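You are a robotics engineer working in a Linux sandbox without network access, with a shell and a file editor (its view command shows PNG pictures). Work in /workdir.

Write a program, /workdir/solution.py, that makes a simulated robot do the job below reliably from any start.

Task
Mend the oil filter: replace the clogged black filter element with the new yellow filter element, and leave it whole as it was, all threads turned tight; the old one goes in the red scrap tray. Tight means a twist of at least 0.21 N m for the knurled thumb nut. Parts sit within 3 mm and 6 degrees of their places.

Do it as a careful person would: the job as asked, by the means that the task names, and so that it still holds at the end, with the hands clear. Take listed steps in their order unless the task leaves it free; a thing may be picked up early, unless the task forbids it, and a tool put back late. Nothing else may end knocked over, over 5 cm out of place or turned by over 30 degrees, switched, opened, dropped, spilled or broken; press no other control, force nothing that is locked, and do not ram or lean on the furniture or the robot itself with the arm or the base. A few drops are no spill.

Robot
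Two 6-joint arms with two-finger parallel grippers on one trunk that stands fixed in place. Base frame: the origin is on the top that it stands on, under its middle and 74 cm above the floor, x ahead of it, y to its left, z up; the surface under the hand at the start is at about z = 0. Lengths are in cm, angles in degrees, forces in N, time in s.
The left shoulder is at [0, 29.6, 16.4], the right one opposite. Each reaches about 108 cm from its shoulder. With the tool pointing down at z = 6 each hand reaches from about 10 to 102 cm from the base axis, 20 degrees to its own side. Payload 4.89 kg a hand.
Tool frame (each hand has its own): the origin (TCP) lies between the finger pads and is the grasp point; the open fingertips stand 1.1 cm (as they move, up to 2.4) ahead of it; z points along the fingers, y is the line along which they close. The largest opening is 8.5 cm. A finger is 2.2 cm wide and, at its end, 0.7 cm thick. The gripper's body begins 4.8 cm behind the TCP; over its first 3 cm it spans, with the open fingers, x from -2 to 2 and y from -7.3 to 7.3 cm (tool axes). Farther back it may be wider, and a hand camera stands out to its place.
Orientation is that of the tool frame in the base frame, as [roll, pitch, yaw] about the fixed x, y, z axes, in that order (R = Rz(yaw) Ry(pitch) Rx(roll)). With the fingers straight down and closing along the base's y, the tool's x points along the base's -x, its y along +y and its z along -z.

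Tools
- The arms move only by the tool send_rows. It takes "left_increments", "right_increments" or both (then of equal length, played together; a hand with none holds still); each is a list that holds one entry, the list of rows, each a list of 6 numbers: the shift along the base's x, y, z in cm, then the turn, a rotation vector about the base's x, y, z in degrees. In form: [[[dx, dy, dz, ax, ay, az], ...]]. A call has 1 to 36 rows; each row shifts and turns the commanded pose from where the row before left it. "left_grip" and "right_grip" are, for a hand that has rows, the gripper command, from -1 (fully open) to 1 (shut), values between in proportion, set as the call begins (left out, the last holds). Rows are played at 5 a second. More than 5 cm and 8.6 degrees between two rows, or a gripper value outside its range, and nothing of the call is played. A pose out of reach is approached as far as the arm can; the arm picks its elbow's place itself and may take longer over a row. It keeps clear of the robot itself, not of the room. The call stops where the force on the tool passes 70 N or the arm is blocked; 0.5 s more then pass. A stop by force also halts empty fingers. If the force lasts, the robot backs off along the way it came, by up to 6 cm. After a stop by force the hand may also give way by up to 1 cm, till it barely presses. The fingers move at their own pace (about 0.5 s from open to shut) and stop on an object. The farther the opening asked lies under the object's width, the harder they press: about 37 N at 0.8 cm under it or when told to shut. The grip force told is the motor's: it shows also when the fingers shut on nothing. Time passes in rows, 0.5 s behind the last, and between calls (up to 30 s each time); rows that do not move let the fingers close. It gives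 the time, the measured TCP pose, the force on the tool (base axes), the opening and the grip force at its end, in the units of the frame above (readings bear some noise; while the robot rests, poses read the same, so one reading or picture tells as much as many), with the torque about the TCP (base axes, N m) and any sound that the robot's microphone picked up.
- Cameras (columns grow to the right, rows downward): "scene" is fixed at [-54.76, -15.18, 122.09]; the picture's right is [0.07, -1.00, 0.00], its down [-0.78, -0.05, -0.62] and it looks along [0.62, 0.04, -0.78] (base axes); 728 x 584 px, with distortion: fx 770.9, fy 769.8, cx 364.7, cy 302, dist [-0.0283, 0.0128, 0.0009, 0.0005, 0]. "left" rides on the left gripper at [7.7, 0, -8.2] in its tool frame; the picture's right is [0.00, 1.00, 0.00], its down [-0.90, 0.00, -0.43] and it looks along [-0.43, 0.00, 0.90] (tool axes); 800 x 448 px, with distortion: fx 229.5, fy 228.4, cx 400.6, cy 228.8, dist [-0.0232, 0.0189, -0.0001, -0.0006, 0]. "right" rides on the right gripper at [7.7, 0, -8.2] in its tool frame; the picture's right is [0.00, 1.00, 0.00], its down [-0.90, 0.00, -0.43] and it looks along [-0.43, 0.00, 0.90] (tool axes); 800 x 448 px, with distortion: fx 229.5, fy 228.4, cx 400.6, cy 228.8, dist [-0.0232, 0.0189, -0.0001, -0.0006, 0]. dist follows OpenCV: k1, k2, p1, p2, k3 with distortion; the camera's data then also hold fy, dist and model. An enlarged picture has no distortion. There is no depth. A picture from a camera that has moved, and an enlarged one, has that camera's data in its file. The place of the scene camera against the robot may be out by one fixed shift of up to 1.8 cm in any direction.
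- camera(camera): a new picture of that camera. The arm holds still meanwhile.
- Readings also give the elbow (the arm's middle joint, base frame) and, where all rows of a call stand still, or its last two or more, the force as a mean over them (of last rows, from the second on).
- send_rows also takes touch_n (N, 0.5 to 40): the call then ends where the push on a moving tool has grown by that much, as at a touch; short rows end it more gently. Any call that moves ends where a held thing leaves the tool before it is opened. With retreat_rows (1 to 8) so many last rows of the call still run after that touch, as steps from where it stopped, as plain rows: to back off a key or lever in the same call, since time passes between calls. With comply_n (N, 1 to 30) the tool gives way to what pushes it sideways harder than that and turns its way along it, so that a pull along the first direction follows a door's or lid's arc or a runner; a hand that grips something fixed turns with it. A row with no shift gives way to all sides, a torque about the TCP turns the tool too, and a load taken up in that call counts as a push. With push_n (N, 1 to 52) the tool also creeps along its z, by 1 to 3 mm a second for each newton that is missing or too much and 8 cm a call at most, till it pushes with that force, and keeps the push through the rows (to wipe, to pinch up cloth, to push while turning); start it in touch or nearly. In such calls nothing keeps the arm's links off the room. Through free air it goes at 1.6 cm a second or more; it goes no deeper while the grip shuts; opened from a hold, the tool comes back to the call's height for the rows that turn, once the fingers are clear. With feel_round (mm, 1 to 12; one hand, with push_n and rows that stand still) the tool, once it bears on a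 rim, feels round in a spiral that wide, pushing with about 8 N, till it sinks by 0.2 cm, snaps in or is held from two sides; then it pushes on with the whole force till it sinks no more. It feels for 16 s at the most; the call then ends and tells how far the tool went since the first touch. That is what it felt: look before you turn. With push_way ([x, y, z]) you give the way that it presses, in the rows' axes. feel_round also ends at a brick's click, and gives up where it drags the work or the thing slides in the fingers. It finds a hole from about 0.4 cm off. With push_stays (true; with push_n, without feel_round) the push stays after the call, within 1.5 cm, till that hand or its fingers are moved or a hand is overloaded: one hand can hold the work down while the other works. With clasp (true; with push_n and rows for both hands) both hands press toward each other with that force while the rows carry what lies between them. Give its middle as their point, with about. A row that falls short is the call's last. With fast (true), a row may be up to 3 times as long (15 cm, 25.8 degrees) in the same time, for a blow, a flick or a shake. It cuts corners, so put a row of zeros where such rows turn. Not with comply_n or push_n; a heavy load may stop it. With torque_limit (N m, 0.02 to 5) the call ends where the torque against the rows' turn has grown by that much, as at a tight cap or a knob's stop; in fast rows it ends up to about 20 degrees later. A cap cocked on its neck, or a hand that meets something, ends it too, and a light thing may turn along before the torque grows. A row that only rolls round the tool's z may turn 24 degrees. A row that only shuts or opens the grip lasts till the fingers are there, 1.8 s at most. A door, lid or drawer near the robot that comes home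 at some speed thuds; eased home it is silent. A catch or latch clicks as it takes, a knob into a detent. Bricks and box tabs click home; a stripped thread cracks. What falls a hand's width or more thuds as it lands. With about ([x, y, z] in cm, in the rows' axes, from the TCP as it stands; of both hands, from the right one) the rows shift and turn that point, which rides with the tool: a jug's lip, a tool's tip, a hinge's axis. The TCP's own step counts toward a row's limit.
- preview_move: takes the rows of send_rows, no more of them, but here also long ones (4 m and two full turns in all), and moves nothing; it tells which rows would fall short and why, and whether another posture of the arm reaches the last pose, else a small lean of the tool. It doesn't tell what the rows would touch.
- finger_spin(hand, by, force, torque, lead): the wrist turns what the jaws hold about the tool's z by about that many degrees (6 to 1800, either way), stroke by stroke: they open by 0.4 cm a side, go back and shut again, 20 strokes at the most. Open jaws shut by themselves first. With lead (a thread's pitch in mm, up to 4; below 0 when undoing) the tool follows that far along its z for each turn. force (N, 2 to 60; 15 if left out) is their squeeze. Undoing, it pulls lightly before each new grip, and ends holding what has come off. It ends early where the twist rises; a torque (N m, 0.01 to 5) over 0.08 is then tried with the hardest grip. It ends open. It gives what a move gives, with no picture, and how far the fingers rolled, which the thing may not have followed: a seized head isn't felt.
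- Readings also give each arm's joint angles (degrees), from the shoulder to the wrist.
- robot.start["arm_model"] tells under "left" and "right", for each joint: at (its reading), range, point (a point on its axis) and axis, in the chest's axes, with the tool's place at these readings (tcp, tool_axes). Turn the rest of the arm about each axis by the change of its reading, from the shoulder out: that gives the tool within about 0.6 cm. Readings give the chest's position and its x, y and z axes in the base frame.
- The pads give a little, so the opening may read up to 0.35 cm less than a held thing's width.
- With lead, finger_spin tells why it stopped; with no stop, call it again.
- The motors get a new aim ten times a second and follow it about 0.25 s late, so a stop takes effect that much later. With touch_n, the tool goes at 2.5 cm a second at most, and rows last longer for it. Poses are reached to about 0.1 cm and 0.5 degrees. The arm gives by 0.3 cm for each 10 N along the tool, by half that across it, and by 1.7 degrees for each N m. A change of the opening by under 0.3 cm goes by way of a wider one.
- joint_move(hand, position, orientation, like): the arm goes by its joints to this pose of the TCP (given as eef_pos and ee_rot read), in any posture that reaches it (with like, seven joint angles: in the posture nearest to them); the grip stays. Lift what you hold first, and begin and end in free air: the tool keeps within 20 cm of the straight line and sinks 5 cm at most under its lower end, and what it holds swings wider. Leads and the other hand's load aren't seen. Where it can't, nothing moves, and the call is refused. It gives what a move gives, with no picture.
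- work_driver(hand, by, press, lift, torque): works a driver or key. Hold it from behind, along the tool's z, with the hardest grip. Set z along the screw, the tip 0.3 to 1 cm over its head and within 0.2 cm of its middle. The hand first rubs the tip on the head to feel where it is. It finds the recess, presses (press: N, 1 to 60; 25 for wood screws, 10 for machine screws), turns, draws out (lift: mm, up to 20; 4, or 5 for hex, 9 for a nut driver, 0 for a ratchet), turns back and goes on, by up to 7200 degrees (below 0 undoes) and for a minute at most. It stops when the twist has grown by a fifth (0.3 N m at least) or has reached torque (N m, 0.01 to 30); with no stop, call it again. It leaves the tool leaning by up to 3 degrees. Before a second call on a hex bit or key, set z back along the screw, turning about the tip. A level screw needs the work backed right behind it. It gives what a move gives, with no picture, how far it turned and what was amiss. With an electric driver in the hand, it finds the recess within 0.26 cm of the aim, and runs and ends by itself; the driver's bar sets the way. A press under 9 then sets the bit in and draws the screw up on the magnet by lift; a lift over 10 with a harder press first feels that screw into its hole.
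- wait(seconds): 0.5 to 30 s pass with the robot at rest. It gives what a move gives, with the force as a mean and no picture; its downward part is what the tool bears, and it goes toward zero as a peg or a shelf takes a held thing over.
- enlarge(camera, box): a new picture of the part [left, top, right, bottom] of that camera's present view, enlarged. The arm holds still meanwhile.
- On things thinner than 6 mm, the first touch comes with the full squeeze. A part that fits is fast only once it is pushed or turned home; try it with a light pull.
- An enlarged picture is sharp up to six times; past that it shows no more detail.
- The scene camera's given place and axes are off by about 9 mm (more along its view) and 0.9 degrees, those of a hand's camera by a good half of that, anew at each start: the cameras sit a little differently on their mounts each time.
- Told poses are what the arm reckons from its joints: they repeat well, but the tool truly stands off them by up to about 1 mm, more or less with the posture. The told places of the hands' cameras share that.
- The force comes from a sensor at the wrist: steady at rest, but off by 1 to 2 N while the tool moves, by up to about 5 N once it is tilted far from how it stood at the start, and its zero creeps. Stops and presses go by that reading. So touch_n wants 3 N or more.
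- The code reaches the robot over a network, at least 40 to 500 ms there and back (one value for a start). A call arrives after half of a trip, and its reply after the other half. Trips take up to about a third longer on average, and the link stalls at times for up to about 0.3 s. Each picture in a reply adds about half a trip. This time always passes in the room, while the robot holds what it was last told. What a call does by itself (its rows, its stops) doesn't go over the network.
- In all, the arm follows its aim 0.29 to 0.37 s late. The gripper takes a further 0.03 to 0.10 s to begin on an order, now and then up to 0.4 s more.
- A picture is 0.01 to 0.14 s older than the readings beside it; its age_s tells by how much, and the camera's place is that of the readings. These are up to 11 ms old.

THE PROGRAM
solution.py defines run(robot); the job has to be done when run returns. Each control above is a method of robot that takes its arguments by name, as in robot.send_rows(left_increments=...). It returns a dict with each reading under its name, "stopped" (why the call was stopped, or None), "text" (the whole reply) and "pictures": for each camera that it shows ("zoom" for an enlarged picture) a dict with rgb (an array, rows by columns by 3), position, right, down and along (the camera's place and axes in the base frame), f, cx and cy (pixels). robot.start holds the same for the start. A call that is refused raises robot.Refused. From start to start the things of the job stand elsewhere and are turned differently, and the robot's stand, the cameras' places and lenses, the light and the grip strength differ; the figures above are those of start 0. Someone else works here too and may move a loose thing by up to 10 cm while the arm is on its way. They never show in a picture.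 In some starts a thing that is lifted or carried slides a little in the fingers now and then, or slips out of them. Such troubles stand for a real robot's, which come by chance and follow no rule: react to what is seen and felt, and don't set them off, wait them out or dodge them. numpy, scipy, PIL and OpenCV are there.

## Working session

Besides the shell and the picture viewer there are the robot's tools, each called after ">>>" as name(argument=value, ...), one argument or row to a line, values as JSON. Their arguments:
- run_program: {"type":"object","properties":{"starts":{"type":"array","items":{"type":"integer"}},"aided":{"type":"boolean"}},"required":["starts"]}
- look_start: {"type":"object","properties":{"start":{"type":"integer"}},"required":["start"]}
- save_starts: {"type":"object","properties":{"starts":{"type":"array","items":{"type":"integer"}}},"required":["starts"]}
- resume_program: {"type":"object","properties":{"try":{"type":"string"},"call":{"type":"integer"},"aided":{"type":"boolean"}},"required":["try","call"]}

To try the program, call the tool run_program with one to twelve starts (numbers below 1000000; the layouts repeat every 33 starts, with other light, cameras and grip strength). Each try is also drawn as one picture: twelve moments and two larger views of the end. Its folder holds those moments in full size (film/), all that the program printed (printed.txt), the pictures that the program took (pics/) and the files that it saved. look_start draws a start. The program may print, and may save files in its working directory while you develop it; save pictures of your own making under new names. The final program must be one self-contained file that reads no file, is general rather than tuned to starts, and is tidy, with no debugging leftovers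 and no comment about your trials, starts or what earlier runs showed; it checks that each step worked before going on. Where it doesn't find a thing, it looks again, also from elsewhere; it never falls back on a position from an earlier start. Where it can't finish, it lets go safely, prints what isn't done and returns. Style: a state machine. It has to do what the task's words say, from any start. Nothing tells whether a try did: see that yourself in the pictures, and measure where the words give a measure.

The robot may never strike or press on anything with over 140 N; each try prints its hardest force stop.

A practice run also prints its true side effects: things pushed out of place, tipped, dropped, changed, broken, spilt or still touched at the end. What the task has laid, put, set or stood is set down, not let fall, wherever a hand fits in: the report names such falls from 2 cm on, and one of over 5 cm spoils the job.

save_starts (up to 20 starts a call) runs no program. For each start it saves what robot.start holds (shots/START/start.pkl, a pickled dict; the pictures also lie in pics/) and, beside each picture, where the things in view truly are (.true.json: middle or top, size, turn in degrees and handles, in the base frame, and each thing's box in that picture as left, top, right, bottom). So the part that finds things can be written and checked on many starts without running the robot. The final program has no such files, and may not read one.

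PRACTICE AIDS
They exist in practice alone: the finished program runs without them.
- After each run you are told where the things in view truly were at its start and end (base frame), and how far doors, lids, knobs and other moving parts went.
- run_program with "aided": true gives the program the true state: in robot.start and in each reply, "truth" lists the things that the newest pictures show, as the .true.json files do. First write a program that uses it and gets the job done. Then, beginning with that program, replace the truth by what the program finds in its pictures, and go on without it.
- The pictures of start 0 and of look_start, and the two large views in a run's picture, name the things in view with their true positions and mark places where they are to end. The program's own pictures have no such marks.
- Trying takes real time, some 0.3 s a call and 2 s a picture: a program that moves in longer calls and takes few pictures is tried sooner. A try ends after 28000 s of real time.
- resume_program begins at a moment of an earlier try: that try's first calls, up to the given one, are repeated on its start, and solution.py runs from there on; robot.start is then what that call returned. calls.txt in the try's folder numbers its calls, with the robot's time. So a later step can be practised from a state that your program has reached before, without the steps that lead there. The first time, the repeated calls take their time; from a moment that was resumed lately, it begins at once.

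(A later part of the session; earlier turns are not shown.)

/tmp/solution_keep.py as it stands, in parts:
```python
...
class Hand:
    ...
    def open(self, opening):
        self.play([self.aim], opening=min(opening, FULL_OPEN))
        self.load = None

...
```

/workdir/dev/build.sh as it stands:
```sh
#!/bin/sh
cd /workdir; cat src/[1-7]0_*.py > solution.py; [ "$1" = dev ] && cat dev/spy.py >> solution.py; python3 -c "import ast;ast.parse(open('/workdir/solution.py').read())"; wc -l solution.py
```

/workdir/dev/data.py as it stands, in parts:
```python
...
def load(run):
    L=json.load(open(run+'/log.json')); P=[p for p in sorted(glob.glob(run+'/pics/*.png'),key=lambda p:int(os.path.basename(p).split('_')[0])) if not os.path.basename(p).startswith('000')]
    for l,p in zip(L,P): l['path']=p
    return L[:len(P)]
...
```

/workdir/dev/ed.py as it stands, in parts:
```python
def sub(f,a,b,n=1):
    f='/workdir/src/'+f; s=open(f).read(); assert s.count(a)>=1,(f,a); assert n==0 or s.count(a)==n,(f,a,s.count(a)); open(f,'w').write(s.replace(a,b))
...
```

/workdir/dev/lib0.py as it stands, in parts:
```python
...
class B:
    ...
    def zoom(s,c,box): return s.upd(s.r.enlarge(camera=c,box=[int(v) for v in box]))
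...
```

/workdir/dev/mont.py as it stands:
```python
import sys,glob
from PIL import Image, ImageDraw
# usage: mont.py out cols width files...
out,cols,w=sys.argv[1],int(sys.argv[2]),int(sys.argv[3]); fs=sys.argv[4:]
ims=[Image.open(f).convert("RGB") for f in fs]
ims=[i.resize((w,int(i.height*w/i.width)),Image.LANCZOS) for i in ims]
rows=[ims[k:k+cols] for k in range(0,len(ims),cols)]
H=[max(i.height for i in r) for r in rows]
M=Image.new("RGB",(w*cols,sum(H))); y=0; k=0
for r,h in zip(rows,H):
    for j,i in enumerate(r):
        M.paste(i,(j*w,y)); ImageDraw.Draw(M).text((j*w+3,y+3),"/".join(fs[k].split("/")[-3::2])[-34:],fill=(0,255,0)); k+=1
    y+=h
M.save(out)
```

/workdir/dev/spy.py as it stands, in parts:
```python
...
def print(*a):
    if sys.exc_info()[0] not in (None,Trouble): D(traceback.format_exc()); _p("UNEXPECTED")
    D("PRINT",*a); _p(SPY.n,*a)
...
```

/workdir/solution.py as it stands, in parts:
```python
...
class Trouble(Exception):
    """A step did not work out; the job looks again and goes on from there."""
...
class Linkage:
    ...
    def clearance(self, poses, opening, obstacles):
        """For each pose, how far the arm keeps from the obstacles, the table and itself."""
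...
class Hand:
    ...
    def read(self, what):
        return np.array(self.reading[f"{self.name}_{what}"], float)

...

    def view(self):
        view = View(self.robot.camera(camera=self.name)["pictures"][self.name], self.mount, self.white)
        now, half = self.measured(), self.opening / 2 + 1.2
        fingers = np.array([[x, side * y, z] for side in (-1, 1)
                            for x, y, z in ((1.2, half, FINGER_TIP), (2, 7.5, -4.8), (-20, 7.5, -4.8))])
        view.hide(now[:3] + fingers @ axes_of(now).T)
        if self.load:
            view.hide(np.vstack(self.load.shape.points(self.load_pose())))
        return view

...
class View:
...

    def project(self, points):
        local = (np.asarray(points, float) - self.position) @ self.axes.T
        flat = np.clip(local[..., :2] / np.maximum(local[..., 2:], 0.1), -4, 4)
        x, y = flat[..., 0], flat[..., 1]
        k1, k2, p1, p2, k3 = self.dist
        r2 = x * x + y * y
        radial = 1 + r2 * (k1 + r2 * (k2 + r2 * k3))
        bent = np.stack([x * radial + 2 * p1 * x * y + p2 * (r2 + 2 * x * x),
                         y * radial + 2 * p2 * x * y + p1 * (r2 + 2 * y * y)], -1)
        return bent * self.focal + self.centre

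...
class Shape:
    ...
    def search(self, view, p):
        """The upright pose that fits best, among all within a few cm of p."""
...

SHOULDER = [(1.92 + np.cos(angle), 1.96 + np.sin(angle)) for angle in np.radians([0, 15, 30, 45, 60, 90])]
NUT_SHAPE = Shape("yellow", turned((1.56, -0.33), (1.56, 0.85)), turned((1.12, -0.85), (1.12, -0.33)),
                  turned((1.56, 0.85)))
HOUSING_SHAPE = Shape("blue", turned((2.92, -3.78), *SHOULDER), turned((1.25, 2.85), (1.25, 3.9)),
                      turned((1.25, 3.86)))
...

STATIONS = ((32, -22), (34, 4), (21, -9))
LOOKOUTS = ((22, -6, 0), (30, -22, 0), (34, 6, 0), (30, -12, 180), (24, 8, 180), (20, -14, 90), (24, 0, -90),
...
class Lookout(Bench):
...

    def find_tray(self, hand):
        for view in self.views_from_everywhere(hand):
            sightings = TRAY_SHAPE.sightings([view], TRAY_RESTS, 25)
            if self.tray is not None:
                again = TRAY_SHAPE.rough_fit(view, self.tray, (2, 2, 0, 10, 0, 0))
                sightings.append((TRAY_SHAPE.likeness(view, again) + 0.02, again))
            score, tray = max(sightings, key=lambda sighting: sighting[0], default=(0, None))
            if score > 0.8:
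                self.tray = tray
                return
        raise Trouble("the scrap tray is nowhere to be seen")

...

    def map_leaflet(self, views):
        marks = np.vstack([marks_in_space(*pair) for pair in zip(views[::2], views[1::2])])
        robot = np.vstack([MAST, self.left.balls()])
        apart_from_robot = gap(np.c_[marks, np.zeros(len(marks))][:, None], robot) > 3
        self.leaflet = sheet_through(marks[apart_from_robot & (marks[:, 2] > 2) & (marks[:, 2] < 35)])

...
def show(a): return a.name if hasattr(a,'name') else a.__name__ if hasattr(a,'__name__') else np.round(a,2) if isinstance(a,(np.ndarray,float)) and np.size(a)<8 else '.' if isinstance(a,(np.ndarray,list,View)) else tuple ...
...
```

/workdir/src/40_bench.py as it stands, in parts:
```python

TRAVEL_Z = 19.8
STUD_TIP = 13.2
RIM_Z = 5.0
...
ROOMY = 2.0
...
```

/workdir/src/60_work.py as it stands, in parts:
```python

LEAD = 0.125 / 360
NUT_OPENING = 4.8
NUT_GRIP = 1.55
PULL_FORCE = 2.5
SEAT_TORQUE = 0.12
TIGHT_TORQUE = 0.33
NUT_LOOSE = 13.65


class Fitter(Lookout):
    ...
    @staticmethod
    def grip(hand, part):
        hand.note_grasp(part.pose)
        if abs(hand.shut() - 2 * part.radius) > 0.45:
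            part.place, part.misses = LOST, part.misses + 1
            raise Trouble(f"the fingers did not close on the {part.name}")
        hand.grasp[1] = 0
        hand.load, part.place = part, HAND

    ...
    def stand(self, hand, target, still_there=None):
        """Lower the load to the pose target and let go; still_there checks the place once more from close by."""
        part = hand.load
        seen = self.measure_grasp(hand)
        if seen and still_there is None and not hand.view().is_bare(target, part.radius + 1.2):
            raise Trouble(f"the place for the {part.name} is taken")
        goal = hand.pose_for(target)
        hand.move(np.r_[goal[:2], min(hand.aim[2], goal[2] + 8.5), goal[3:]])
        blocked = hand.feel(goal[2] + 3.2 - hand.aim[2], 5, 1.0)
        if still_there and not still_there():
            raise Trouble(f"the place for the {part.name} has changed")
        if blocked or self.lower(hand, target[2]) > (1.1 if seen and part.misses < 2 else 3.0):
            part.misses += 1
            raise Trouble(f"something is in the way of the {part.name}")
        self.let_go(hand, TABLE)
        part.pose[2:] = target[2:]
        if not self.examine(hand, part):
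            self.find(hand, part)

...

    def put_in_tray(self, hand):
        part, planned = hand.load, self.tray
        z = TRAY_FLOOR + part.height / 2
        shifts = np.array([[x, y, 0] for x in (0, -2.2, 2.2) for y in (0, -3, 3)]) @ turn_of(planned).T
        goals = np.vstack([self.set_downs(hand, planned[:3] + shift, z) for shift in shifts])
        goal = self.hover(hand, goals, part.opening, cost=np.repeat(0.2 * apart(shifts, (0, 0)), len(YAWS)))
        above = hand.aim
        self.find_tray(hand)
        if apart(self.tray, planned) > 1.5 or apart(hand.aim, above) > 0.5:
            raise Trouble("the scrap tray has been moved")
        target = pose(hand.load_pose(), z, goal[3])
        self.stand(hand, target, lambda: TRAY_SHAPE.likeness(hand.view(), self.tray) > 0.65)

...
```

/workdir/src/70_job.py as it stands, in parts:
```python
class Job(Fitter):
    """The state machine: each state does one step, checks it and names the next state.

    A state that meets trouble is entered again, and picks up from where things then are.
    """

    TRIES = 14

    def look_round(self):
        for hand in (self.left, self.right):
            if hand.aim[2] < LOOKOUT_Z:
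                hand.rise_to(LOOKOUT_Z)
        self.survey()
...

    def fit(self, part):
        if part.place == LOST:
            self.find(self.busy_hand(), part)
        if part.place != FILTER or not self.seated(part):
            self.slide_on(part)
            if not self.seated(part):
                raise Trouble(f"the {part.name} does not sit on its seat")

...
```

```bash
cd /workdir; python3 - <<'E'
import json,glob,os
L=json.load(open('runs/031_start242/log.json'))
fs=sorted(f for f in glob.glob('runs/031_start242/pics/*.png') if not os.path.basename(f).startswith('000'))
print(len(L),len(fs))
for i in (21,22,25,27,32,34,35,38,40,47,48,50,53,81,82,83,88): print(i,fs[i],L[i]['tag'][-40:])
open('/tmp/sel.txt','w').write(' '.join(fs[i] for i in (21,22,27,53,81,82,32,34,35,40,47,48)))
E
rm -f dev/a.png; python3 dev/mont.py dev/a.png 4 400 $(cat /tmp/sel.txt); ls -la dev/a.png
```

```text
109 109
21 runs/031_start242/pics/099_zoom.png /pick_up new element/examine new element
22 runs/031_start242/pics/104_zoom.png /pick_up new element/examine new element
25 runs/031_start242/pics/114_zoom.png dy /find new element/examine new element
27 runs/031_start242/pics/122_zoom.png /pick_up new element/examine new element
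32 runs/031_start242/pics/140_zoom.png dy /find new element/examine new element
34 runs/031_start242/pics/152_zoom.png /pick_up new element/examine new element
35 runs/031_start242/pics/155_zoom.png /pick_up new element/examine new element
38 runs/031_start242/pics/167_zoom.png dy /find new element/examine new element
40 runs/031_start242/pics/175_zoom.png /pick_up new element/examine new element
47 runs/031_start242/pics/199_zoom.png /pick_up new element/examine new element
48 runs/031_start242/pics/204_zoom.png /pick_up new element/examine new element
50 runs/031_start242/pics/210_zoom.png ch new element/set_aside /measure_grasp 
53 runs/031_start242/pics/219_zoom.png dy /find new element/examine new element
81 runs/031_start242/pics/383_zoom.png /pick_up new element/examine new element
82 runs/031_start242/pics/387_zoom.png /pick_up new element/examine new element
83 runs/031_start242/pics/392_zoom.png ement/pick_up new element/measure_grasp 
88 runs/031_start242/pics/407_zoom.png fit_new_element /examine new element
-rw-r--r-- 1 agent agent 1322830 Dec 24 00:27 dev/a.png
```

View /workdir/dev/a.png

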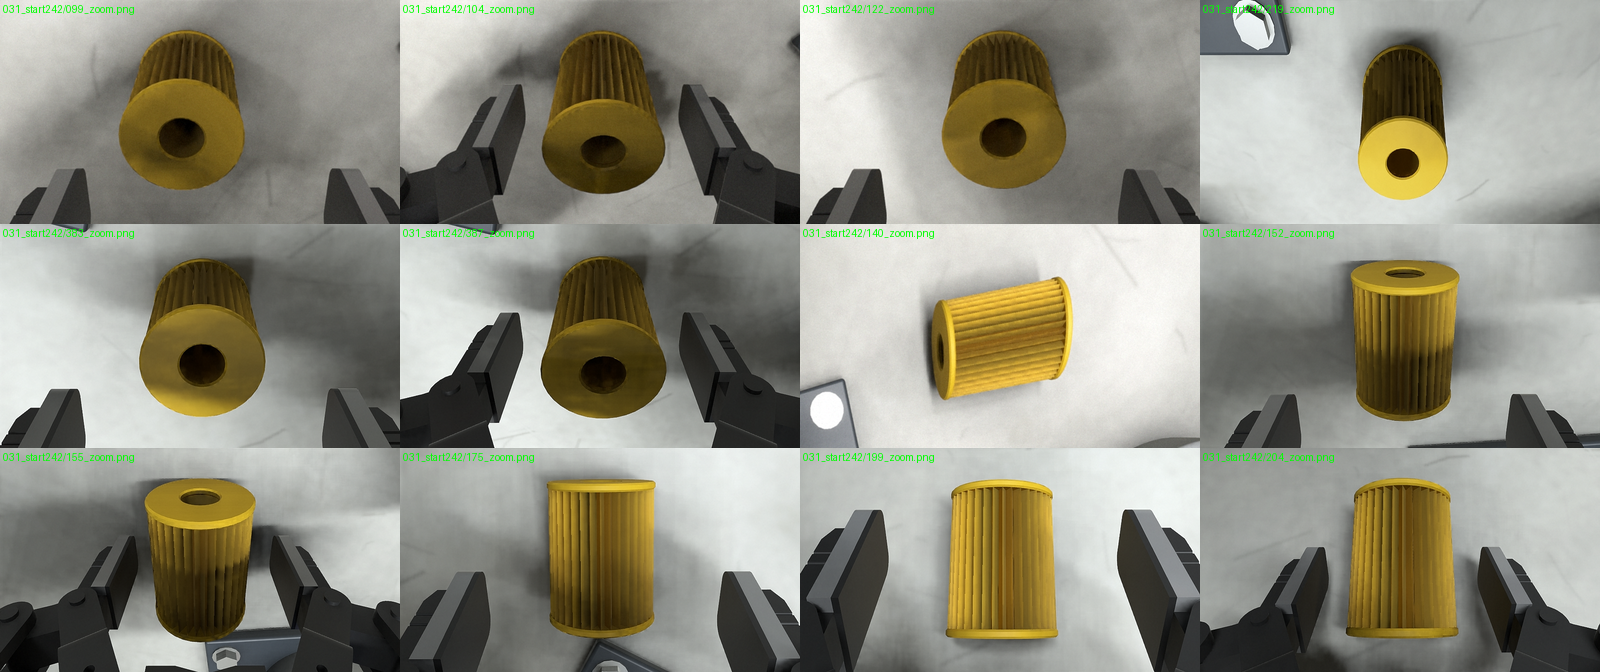

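```bash
cd /workdir; python3 - <<'E'
import json,glob,os
def pics(run):
    L=json.load(open(f'runs/{run}/log.json'))
    fs=sorted(f for f in glob.glob(f'runs/{run}/pics/*.png') if not os.path.basename(f).startswith('000'))
    return L,fs
sel=[]
for run in ('031_start242','031_start245','031_start246'):
    L,fs=pics(run)
    s=[f for l,f in zip(L,fs) if 'slide_on new element/pick_up' in l['tag'] or 'pick_up new element/measure' in l['tag']][-3:]
    sel+=s[:3]
print(sel)
open('/tmp/sel.txt','w').write(' '.join(sel))
E
rm -f dev/a.png; python3 dev/mont.py dev/a.png 3 660 $(cat /tmp/sel.txt); ls -la dev/a.png; ls pics | head -30
```

```text
['runs/031_start242/pics/383_zoom.png', 'runs/031_start242/pics/387_zoom.png', 'runs/031_start242/pics/392_zoom.png', 'runs/031_start245/pics/273_zoom.png', 'runs/031_start245/pics/276_zoom.png', 'runs/031_start245/pics/281_zoom.png', 'runs/031_start246/pics/278_zoom.png', 'runs/031_start246/pics/281_zoom.png', 'runs/031_start246/pics/285_zoom.png']
-rw-r--r-- 1 agent agent 2510438 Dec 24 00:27 dev/a.png
```

View /workdir/dev/a.png

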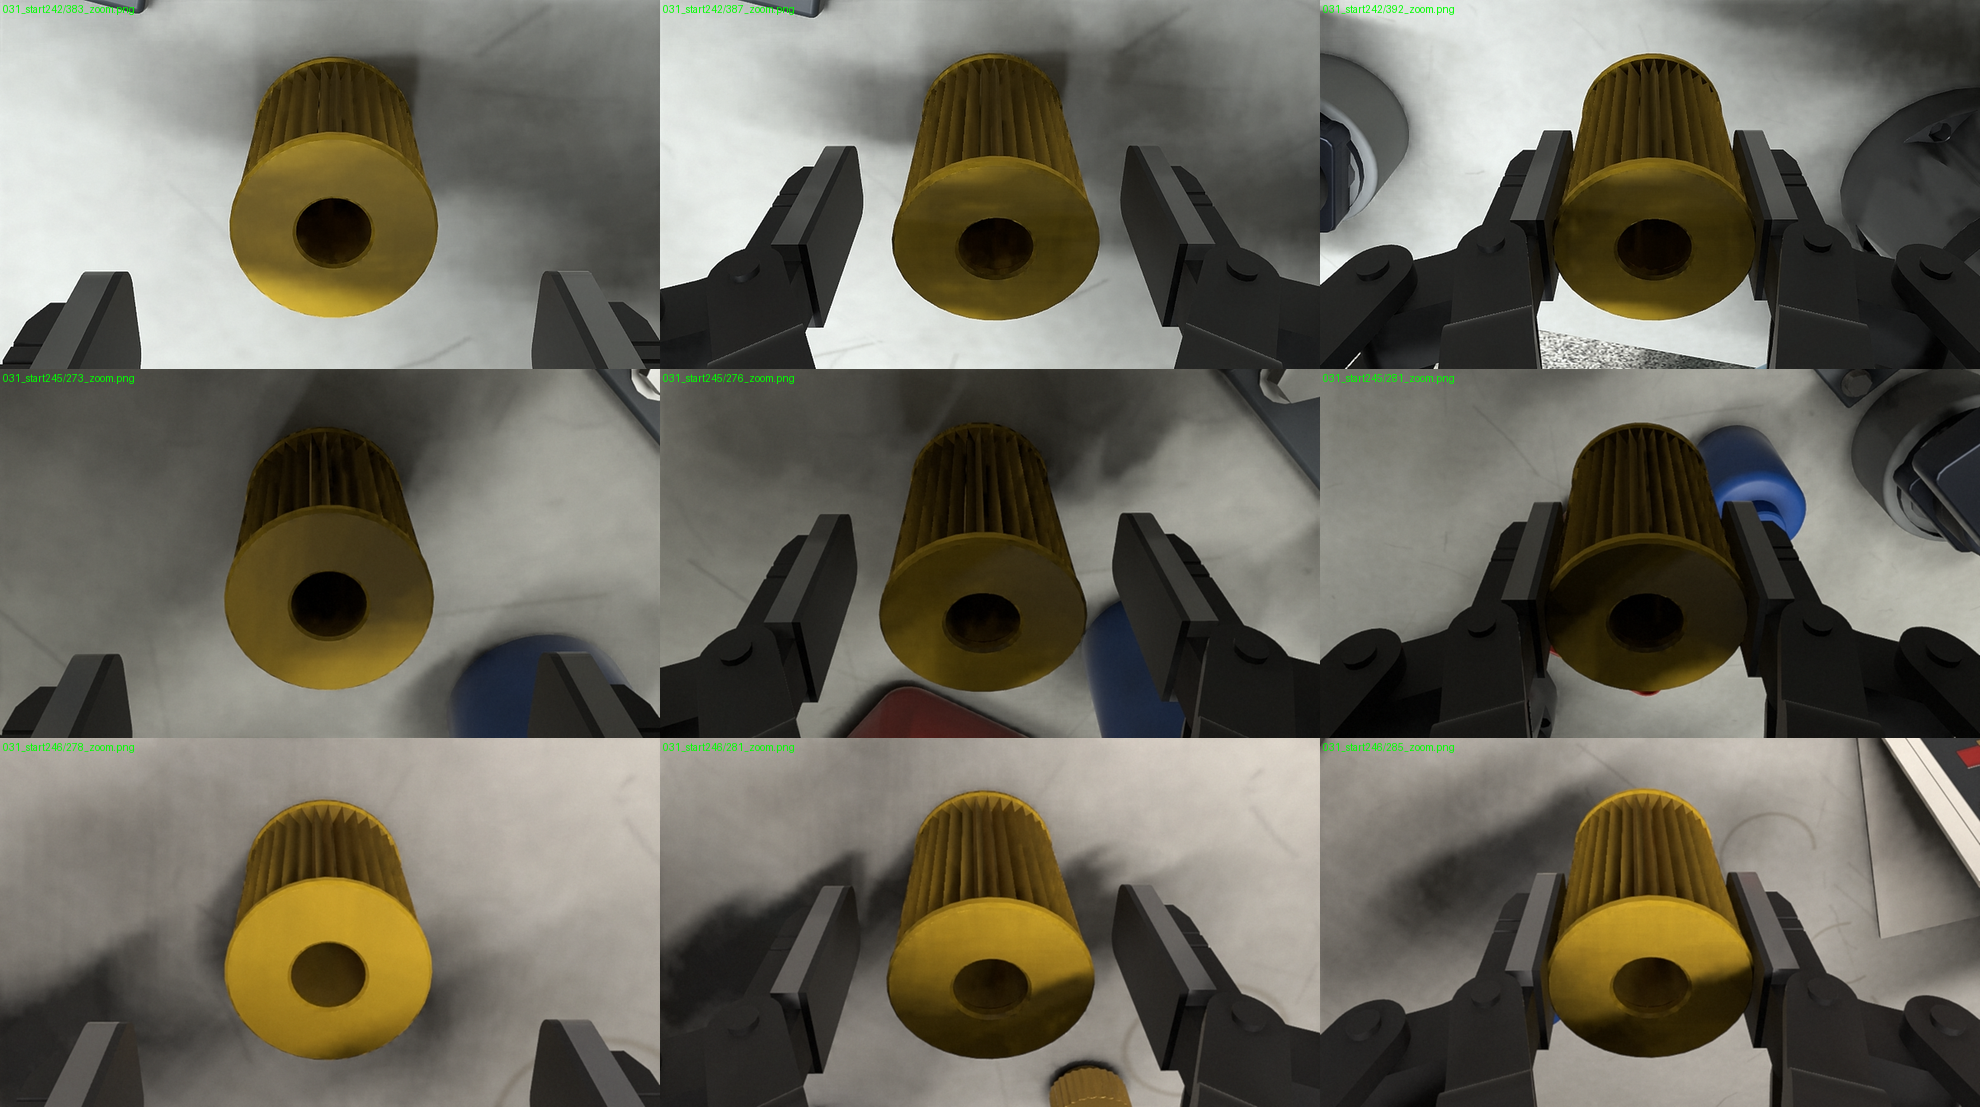

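```bash
cd /workdir; ls runs/003_start1/pics runs/004_start1/pics runs/005_start1/pics 2>/dev/null | grep zoom | grep png | head -40; python3 - <<'E'
import glob,cv2,numpy as np
fs=[f for r in ('003','004','005') for f in sorted(glob.glob(f'/workdir/runs/{r}_start1/pics/*zoom.png'))]
open('/tmp/sel.txt','w').write(' '.join(fs[:20])); print(len(fs))
E
rm -f dev/a.png; python3 dev/mont.py dev/a.png 5 380 $(cat /tmp/sel.txt); ls -la dev/a.png
```

```text
001_zoom.png
002_zoom.png
012_zoom.png
006_zoom.png
009_zoom.png
011_zoom.png
021_zoom.png
029_zoom.png
031_zoom.png
032_zoom.png
10
-rw-r--r-- 1 agent agent 1303619 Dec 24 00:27 dev/a.png
```

View /workdir/dev/a.png

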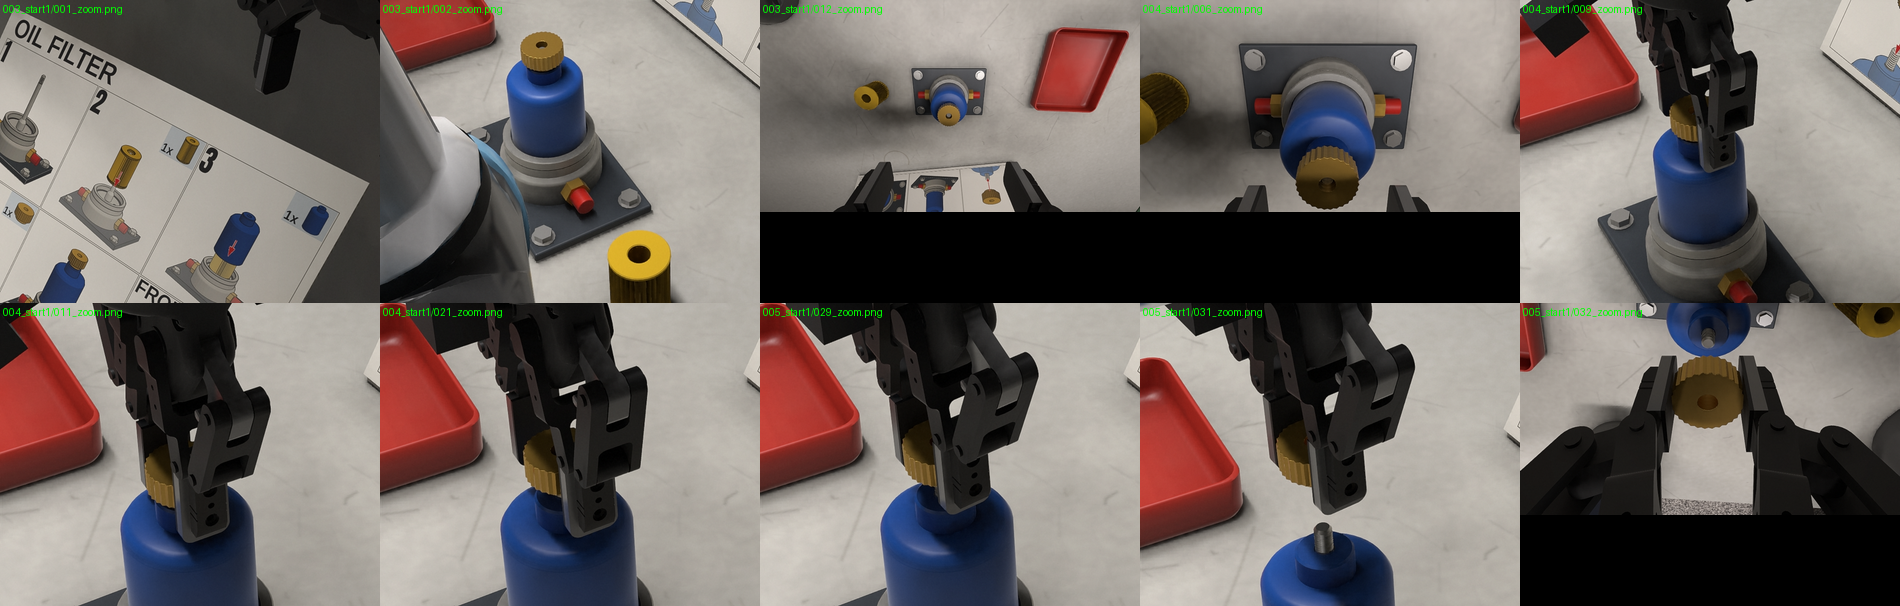

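```bash
cd /workdir
rm -rf src_bak_031; cp -r src src_bak_031; dev/build.sh; python3 -m pyflakes solution.py 2>&1 | head; python3 - <<'E'
import ast,re,collections
src=open('/workdir/solution.py').read(); t=ast.parse(src)
names=collections.Counter(re.findall(r'[A-Za-z_]\w*',src))
for n in ast.walk(t):
    if isinstance(n,(ast.FunctionDef,ast.ClassDef)) and names[n.name]<2: print('unused def',n.name)
    if isinstance(n,ast.Name) and isinstance(n.ctx,ast.Store) and names[n.id]<2: print('unused name',n.id,n.lineno)
    if isinstance(n,ast.Attribute) and isinstance(n.ctx,ast.Store) and names[n.attr]<2: print('unused attr',n.attr,n.lineno)
for n in ast.walk(t):
    if isinstance(n,ast.FunctionDef):
        used={x.id for x in ast.walk(n) if isinstance(x,ast.Name) and isinstance(x.ctx,ast.Load)}
        for a in n.args.args:
            if a.arg not in used and a.arg!='self': print('unused arg',n.name,a.arg)
        for x in ast.walk(n):
            if isinstance(x,ast.Name) and isinstance(x.ctx,ast.Store) and x.id not in used and x.id!='_': print('unused local',n.name,x.id)
print('no docstring:',[ (n.name,n.end_lineno-n.lineno) for n in ast.walk(t) if isinstance(n,ast.FunctionDef) and not ast.get_docstring(n) and n.end_lineno-n.lineno>3 and n.name!='__init__'])
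E
grep -n -i "truth\|start [0-9]\|trial\|debug\|open(" solution.py | grep -v "hand.open\|def open\|self.open"
```

```text
1729 solution.py
python3.13: No module named pyflakes
no docstring: [('view', 8), ('project', 9), ('off_fits', 4), ('find_tray', 10), ('map_leaflet', 4), ('grip', 6), ('put_in_tray', 11), ('look_round', 5), ('learn_right_camera', 4), ('scrap_old_element', 9), ('fit', 6), ('fit_nut', 6), ('check_work', 9), ('run', 8), ('fits_from', 10)]
```

```bash
cd /workdir; cat dev/ed.py; python3 - <<'E'
import sys; sys.path.insert(0,'dev')
from ed import *
import glob,os
F={os.path.basename(f)[:2]:os.path.basename(f) for f in glob.glob('src/*.py')}
print(F)
E
```

```text
def sub(f,a,b,n=1):
    f='/workdir/src/'+f; s=open(f).read(); assert s.count(a)>=1,(f,a); assert n==0 or s.count(a)==n,(f,a,s.count(a)); open(f,'w').write(s.replace(a,b))
def span(f,a,b,new):
    f='/workdir/src/'+f; s=open(f).read(); i=s.index(a); j=s.index(b,i) if b else len(s); open(f,'w').write(s[:i]+new+s[j:])
{'60': '60_work.py', '20': '20_hand.py', '30': '30_see.py', '50': '50_eyes.py', '40': '40_bench.py', '70': '70_job.py', '10': '10_body.py'}
```

```bash
cd /workdir; python3 - <<'E'
import sys; sys.path.insert(0,'dev')
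from ed import *
H,S,B,EY,W,J='20_hand.py','30_see.py','40_bench.py','50_eyes.py','60_work.py','70_job.py'
def doc(f,head,text,indent=8): sub(f,head+'\n',head+'\n'+' '*indent+'"""'+text+'"""\n')
doc(H,'    def view(self):','A new picture, in which the fingers and the load are marked as blocking the view.')
doc(S,'    def project(self, points):','The pixels at which these points show.')
doc(EY,'    def find_tray(self, hand):','Find the scrap tray, or see whether it still stands where it did.')
doc(EY,'    def map_leaflet(self, views):','Map the leaflet from pairs of views, to keep the arms off it and to ignore its drawings.')
doc(W,'    def grip(hand, part):','Shut the fingers, and check by their width that they hold the part.')
doc(W,'    def put_in_tray(self, hand):','Stand the load in the scrap tray, as near its middle as the arm has room for.')
doc(J,'    def fit(self, part):','Get the part, from wherever it is, onto its seat round the stud.')
sub(W,'raise Trouble(f"something is in the way of the {part.name}")','raise Trouble(f"the {part.name} did not come down on its place")')
sub(B,'TRAVEL_Z = 19.8\nSTUD_TIP','# The bench. At TRAVEL_Z the fingers pass over the filter; ROOMY is a comfortable clearance.\nTRAVEL_Z = 19.8\nSTUD_TIP')
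sub(EY,'STATIONS = ((32','# Where the hand looks from: the stations (x, y) of the first survey, and the lookouts (x, y, yaw) of a search.\nSTATIONS = ((32')
sub(W,'''LEAD = 0.125 / 360
NUT_OPENING = 4.8
NUT_GRIP = 1.55
PULL_FORCE = 2.5
SEAT_TORQUE = 0.12
TIGHT_TORQUE = 0.33
NUT_LOOSE = 13.65
''','''# The thumb nut.
LEAD = 0.125 / 360      # how far its thread takes it for each degree
NUT_OPENING = 4.8       # the opening at which the fingers swing round it
NUT_GRIP = 1.55         # the TCP's height over its middle
NUT_LOOSE = 13.65       # the height of its middle at the thread's end
PULL_FORCE = 2.5        # N; a nut that holds back harder is on its thread
SEAT_TORQUE = 0.12      # N m; the twist at which it has met the housing
TIGHT_TORQUE = 0.33     # N m; the job asks for 0.21
''')
sub(S,'SHOULDER = [(1.92','# The outlines of the things, about their middles.\nSHOULDER = [(1.92')
sub(S,'SHOULDER = [','DOME = ['); sub(S,'*SHOULDER)','*DOME)')
sub(J,'''    A state that meets trouble is entered again, and picks up from where things then are.
''','''    look_round -> learn_left_camera -> learn_right_camera -> get_element_ready -> remove_nut -> remove_housing
    -> scrap_old_element -> fit_new_element -> fit_housing -> fit_nut -> check_work

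    A state that meets trouble is entered again, up to TRIES times, and picks up from where things then are.
''')
E
dev/build.sh; awk 'length>120' solution.py; python3 -c "
import importlib.util as u
s=u.spec_from_file_location('s','/workdir/solution.py'); m=u.module_from_spec(s); s.loader.exec_module(m); print('imports ok')"; tail -30 solution.py; diff <(cat src_bak_031/[1-7]0_*.py) solution.py | grep -c '^[<>]'
```

```text
1743 solution.py
imports ok
                    self.attempt(put_down, hand)
        print(f"Not done: stopped at the step '{step.replace('_', ' ')}'.")
        for part in self.parts:
            print(f"The {part.name} is {part.place}.")

    def attempt(self, action, *arguments):
        """Run an action and return its result; after any trouble get clear and return the action itself."""
        try:
            return action(*arguments)
        except Exception as trouble:
            print(f"Trouble: {trouble}.")
        try:
            self.recover()
        except Exception as trouble:
            print(f"Trouble while getting clear: {trouble}.")
        return action

    def run(self):
        state, entered = self.look_round, Counter()
        while state:
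            entered[state] += 1
            if entered[state] > self.TRIES:
                self.give_up(state.__name__)
                return
            state = self.attempt(state)
        print("Done: the new element is in, the nut is tight and the old element is in the tray.")


def run(robot):
    Job(robot).run()
36
```

>>> run_program(
  starts=[318,319,320,321,322,323,324,325,326,327,328,329],
  aided=false,
)

```text
start 318: the program ran to its end; ended at 610 s after 370 calls; force stops 0; side effects: none; picture: runs/032_start318/film.png
truly, at the start (base frame, cm): yellow filter element middle [17.4, -15.9, 2.9], turned -150.0 degrees; blue filter housing middle [11.0, -5.0, 8.1], turned -90.0 degrees; knurled thumb nut middle [11.0, -5.0, 12.8], turned -90.0 degrees; red scrap tray top [13.1, 18.0, 0.4], turned -103.0 degrees; leaflet middle [42.2, -6.0, 13.3], turned -87.0 degrees
truly, at the end (base frame, cm): yellow filter element middle [11.0, -5.0, 7.1], turned -120.0 degrees; blue filter housing middle [11.1, -5.0, 8.1], turned -91.0 degrees; knurled thumb nut middle [11.0, -5.0, 12.8], turned 66.0 degrees; clogged black filter element middle [12.4, 17.7, 3.3], turned -105.0 degrees; red scrap tray top [13.1, 18.0, 0.4], turned -103.0 degrees
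The thumb nut is tightened with 0.44 N m.
Done: the new element is in, the nut is tight and the old element is in the tray.

start 319: the program ran to its end; ended at 701 s after 380 calls; force stops 0; side effects: none; picture: runs/032_start319/film.png
truly, at the start (base frame, cm): yellow filter element middle [34.0, -5.9, 2.9], turned 148.0 degrees; blue filter housing middle [26.0, -10.0, 8.1], turned -90.0 degrees; knurled thumb nut middle [26.0, -10.0, 12.8], turned -90.0 degrees; red scrap tray top [22.7, 8.3, 0.4], turned -65.0 degrees; leaflet middle [54.8, 0.4, 13.3], turned -92.0 degrees; red scrap tray middle [22.7, 8.3, 1.4], turned -65.0 degrees
truly, at the end (base frame, cm): yellow filter element middle [26.0, -9.9, 7.1], turned 149.0 degrees; blue filter housing middle [26.1, -10.0, 8.1], turned -92.0 degrees; knurled thumb nut middle [26.0, -10.0, 12.8], turned 61.0 degrees; clogged black filter element middle [22.7, 8.0, 3.3], turned -90.0 degrees; red scrap tray top [22.7, 8.3, 0.4], turned -65.0 degrees
The thumb nut is tightened with 0.38 N m.
Done: the new element is in, the nut is tight and the old element is in the tray.

start 320: the program ran to its end; ended at 756 s after 403 calls; force stops 0; side effects: none; picture: runs/032_start320/film.png
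truly, at the start (base frame, cm): yellow filter element middle [7.8, -20.5, 2.9], turned -140.0 degrees; blue filter housing middle [18.4, -9.9, 8.1], turned -45.0 degrees; knurled thumb nut middle [18.4, -9.9, 12.8], turned -45.0 degrees; red scrap tray top [5.4, 16.5, 0.4], turned -58.0 degrees; leaflet middle [47.4, 3.5, 13.3], turned -34.0 degrees
truly, at the end (base frame, cm): yellow filter element middle [18.4, -9.9, 7.1], turned -140.0 degrees; blue filter housing middle [18.4, -10.0, 8.1], turned -49.0 degrees; knurled thumb nut middle [18.4, -9.9, 12.8], turned 95.0 degrees; clogged black filter element middle [5.8, 16.2, 3.3], turned 45.0 degrees; red scrap tray top [5.4, 16.5, 0.4], turned -58.0 degrees
Trouble: the housing is not where it was.
The thumb nut is tightened with 0.40 N m.
Done: the new element is in, the nut is tight and the old element is in the tray.

start 321: the program ran to its end; ended at 806 s after 393 calls; force stops 0; side effects: none; picture: runs/032_start321/film.png
truly, at the start (base frame, cm): yellow filter element middle [4.0, -24.8, 2.9], turned 151.0 degrees; blue filter housing middle [16.0, -10.0, 8.1], turned -90.0 degrees; knurled thumb nut middle [16.0, -10.0, 12.8], turned -90.0 degrees; red scrap tray top [10.4, 19.0, 0.4], turned -56.0 degrees; leaflet middle [39.5, -9.3, 13.3], turned -78.0 degrees
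truly, at the end (base frame, cm): yellow filter element middle [16.0, -9.9, 7.1], turned 150.0 degrees; blue filter housing middle [16.0, -10.0, 8.1], turned 26.0 degrees; knurled thumb nut middle [16.0, -10.0, 12.8], turned -93.0 degrees; clogged black filter element middle [10.1, 18.9, 3.3], turned -15.0 degrees; red scrap tray top [10.4, 19.0, 0.4], turned -56.0 degrees
The thumb nut is tightened with 0.35 N m.
Done: the new element is in, the nut is tight and the old element is in the tray.

start 322: the program ran to its end; ended at 723 s after 369 calls; force stops 0; side effects: none; picture: runs/032_start322/film.png
truly, at the start (base frame, cm): yellow filter element middle [28.7, -32.2, 2.9], turned -27.0 degrees; blue filter housing middle [31.0, -5.0, 8.1], turned -90.0 degrees; knurled thumb nut middle [31.0, -5.0, 12.8], turned -90.0 degrees; red scrap tray top [39.7, 18.5, 0.4], turned -109.0 degrees; red scrap tray middle [39.7, 18.5, 1.4], turned -109.0 degrees; leaflet middle [65.2, -7.0, 13.3], turned -92.0 degrees
truly, at the end (base frame, cm): yellow filter element middle [31.0, -5.0, 7.1], turned -29.0 degrees; blue filter housing middle [30.9, -5.0, 8.1], turned -90.0 degrees; knurled thumb nut middle [31.0, -5.0, 12.8], turned 30.0 degrees; clogged black filter element middle [39.1, 18.9, 3.3], turned -60.0 degrees; red scrap tray top [39.7, 18.5, 0.4], turned -109.0 degrees
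The thumb nut is tightened with 0.44 N m.
Done: the new element is in, the nut is tight and the old element is in the tray.

start 323: the program ran to its end; ended at 781 s after 387 calls; force stops 0; side effects: none; picture: runs/032_start323/film.png
truly, at the start (base frame, cm): yellow filter element middle [24.1, -33.9, 2.9], turned 72.0 degrees; blue filter housing middle [16.0, -10.0, 8.1], turned -90.0 degrees; knurled thumb nut middle [16.0, -10.0, 12.8], turned -90.0 degrees; red scrap tray top [11.5, 18.4, 0.4], turned -121.0 degrees; leaflet middle [38.5, -3.2, 13.3], turned -79.0 degrees
truly, at the end (base frame, cm): yellow filter element middle [16.0, -10.0, 7.1], turned 73.0 degrees; blue filter housing middle [16.0, -10.0, 8.1], turned -90.0 degrees; knurled thumb nut middle [16.0, -10.0, 12.8], turned 113.0 degrees; clogged black filter element middle [11.0, 17.9, 3.3], turned -105.0 degrees; red scrap tray top [11.5, 18.4, 0.4], turned -121.0 degrees
The thumb nut is tightened with 0.39 N m.
Done: the new element is in, the nut is tight and the old element is in the tray.

start 324: the program ran to its end; ended at 713 s after 408 calls; force stops 0; side effects: none; picture: runs/032_start324/film.png
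truly, at the start (base frame, cm): yellow filter element middle [17.5, -22.4, 2.9], turned 167.0 degrees; blue filter housing middle [16.0, -10.0, 8.1], turned -90.0 degrees; knurled thumb nut middle [16.0, -10.0, 12.8], turned -90.0 degrees; red scrap tray top [22.2, 16.1, 0.4], turned -99.0 degrees; leaflet middle [44.0, -0.9, 13.3], turned -88.0 degrees
truly, at the end (base frame, cm): yellow filter element middle [16.0, -10.0, 7.1], turned 169.0 degrees; blue filter housing middle [16.0, -10.0, 8.1], turned -167.0 degrees; knurled thumb nut middle [16.0, -10.0, 12.8], turned -7.0 degrees; clogged black filter element middle [21.0, 16.4, 3.3], turned -90.0 degrees; red scrap tray top [22.2, 16.1, 0.4], turned -99.0 degrees
Trouble: the right arm stopped: stopped in row 20 (right hand): the held thing left the tool; the commanded pose is now the measured one.
The thumb nut is tightened with 0.34 N m.
Done: the new element is in, the nut is tight and the old element is in the tray.

start 325: the program ran to its end; ended at 700 s after 397 calls; force stops 0; side effects: none; picture: runs/032_start325/film.png
truly, at the start (base frame, cm): yellow filter element middle [16.4, -23.4, 2.9], turned 20.0 degrees; blue filter housing middle [16.0, -10.0, 8.1], turned -90.0 degrees; knurled thumb nut middle [16.0, -10.0, 12.8], turned -90.0 degrees; red scrap tray top [7.0, 21.2, 0.4], turned -52.0 degrees; leaflet middle [41.2, 1.0, 13.3], turned -92.0 degrees
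truly, at the end (base frame, cm): yellow filter element middle [16.0, -10.0, 7.1], turned 21.0 degrees; blue filter housing middle [16.0, -10.0, 8.1], turned -89.0 degrees; knurled thumb nut middle [16.0, -10.0, 12.8], turned -136.0 degrees; clogged black filter element middle [7.0, 20.5, 3.3], turned 165.0 degrees; red scrap tray top [7.0, 21.2, 0.4], turned -52.0 degrees
The thumb nut is tightened with 0.36 N m.
Done: the new element is in, the nut is tight and the old element is in the tray.

start 326: the program ran to its end; ended at 753 s after 361 calls; force stops 0; side effects: none; picture: runs/032_start326/film.png
truly, at the start (base frame, cm): yellow filter element middle [23.0, -15.0, 2.9], turned 115.0 degrees; blue filter housing middle [31.0, -5.0, 8.1], turned -90.0 degrees; knurled thumb nut middle [31.0, -5.0, 12.8], turned -90.0 degrees; red scrap tray top [31.9, 12.3, 0.4], turned -85.0 degrees; leaflet middle [63.9, -5.7, 13.3], turned -82.0 degrees; red scrap tray middle [31.9, 12.3, 1.4], turned -85.0 degrees
truly, at the end (base frame, cm): yellow filter element middle [31.0, -5.0, 7.1], turned 115.0 degrees; blue filter housing middle [31.0, -5.0, 8.1], turned -94.0 degrees; knurled thumb nut middle [31.0, -5.0, 12.8], turned -111.0 degrees; clogged black filter element middle [32.3, 11.6, 3.3], turned -91.0 degrees; red scrap tray top [31.9, 12.3, 0.4], turned -85.0 degrees
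Trouble: the housing is not where it was.
The thumb nut is tightened with 0.34 N m.
Done: the new element is in, the nut is tight and the old element is in the tray.

start 327: the program ran to its end; ended at 722 s after 361 calls; force stops 0; side effects: none; picture: runs/032_start327/film.png
truly, at the start (base frame, cm): yellow filter element middle [33.4, -18.8, 2.9], turned -66.0 degrees; blue filter housing middle [31.0, -5.0, 8.1], turned -90.0 degrees; knurled thumb nut middle [31.0, -5.0, 12.8], turned -90.0 degrees; red scrap tray top [20.8, 14.2, 0.4], turned -115.0 degrees; leaflet middle [57.3, -4.1, 13.3], turned -87.0 degrees
truly, at the end (base frame, cm): yellow filter element middle [30.9, -5.0, 7.1], turned -67.0 degrees; blue filter housing middle [30.9, -5.0, 8.1], turned -92.0 degrees; knurled thumb nut middle [31.0, -5.0, 12.8], turned 139.0 degrees; clogged black filter element middle [21.0, 14.2, 3.3], turned -75.0 degrees; red scrap tray top [20.8, 14.2, 0.4], turned -115.0 degrees
The thumb nut is tightened with 0.33 N m.
Done: the new element is in, the nut is tight and the old element is in the tray.

start 328: the program ran to its end; ended at 647 s after 357 calls; force stops 0; side effects: none; picture: runs/032_start328/film.png
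truly, at the start (base frame, cm): yellow filter element middle [32.3, -23.8, 2.9], turned 3.0 degrees; blue filter housing middle [31.0, -5.0, 8.1], turned -90.0 degrees; knurled thumb nut middle [31.0, -5.0, 12.8], turned -90.0 degrees; red scrap tray top [30.3, 14.2, 0.4], turned -118.0 degrees; leaflet middle [56.4, -12.2, 13.3], turned -91.0 degrees; red scrap tray middle [30.3, 14.2, 1.4], turned -118.0 degrees
truly, at the end (base frame, cm): yellow filter element middle [31.0, -5.0, 7.1], turned 3.0 degrees; blue filter housing middle [31.0, -4.9, 8.1], turned -91.0 degrees; knurled thumb nut middle [31.0, -5.0, 12.8], turned 109.0 degrees; clogged black filter element middle [30.8, 14.1, 3.3], turned -75.0 degrees; red scrap tray top [30.3, 14.2, 0.4], turned -118.0 degrees
The thumb nut is tightened with 0.35 N m.
Done: the new element is in, the nut is tight and the old element is in the tray.

start 329: the program ran to its end; ended at 628 s after 370 calls; force stops 0; side effects: none; picture: runs/032_start329/film.png
truly, at the start (base frame, cm): yellow filter element middle [36.7, -11.0, 2.9], turned -50.0 degrees; blue filter housing middle [26.0, -10.0, 8.1], turned -90.0 degrees; knurled thumb nut middle [26.0, -10.0, 12.8], turned -90.0 degrees; red scrap tray top [18.4, 10.1, 0.4], turned -120.0 degrees; leaflet middle [53.0, 2.1, 13.3], turned -93.0 degrees
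truly, at the end (base frame, cm): yellow filter element middle [26.0, -10.0, 7.1], turned -50.0 degrees; blue filter housing middle [26.0, -10.0, 8.1], turned -77.0 degrees; knurled thumb nut middle [26.0, -10.0, 12.8], turned -176.0 degrees; clogged black filter element middle [19.3, 10.7, 3.3], turned -75.0 degrees; red scrap tray top [18.4, 10.1, 0.4], turned -120.0 degrees
Trouble: the housing is not where it was.
The thumb nut is tightened with 0.45 N m.
Done: the new element is in, the nut is tight and the old element is in the tray.
```

View /workdir/runs/032_start324/film.png

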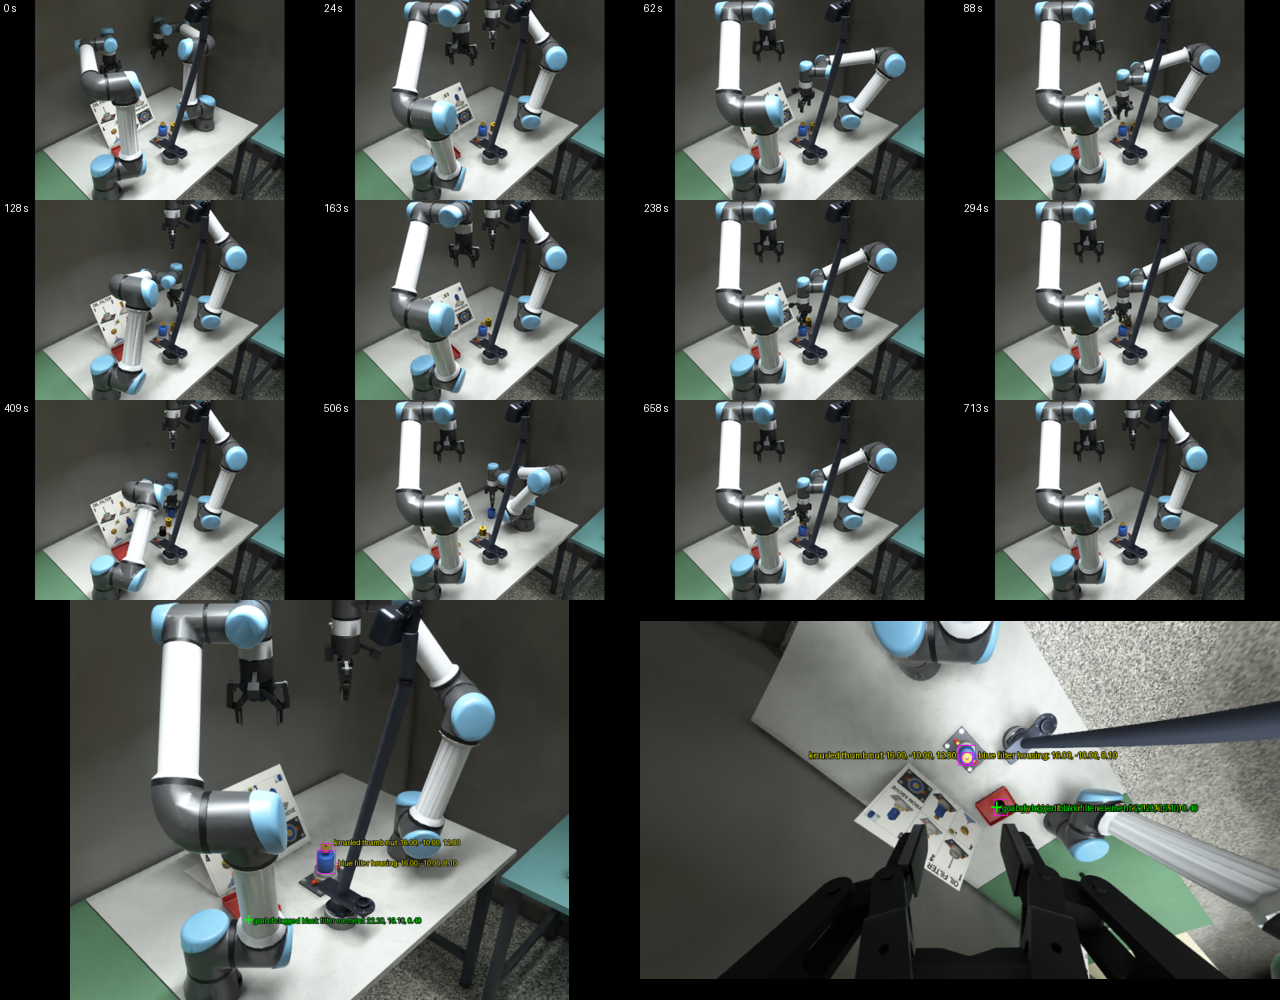

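```bash
cd /workdir; cp solution.py dev/solution_032.py; md5sum solution.py
```

```text
a83458ad4e58a794eb3a922ea814cda3  solution.py
```

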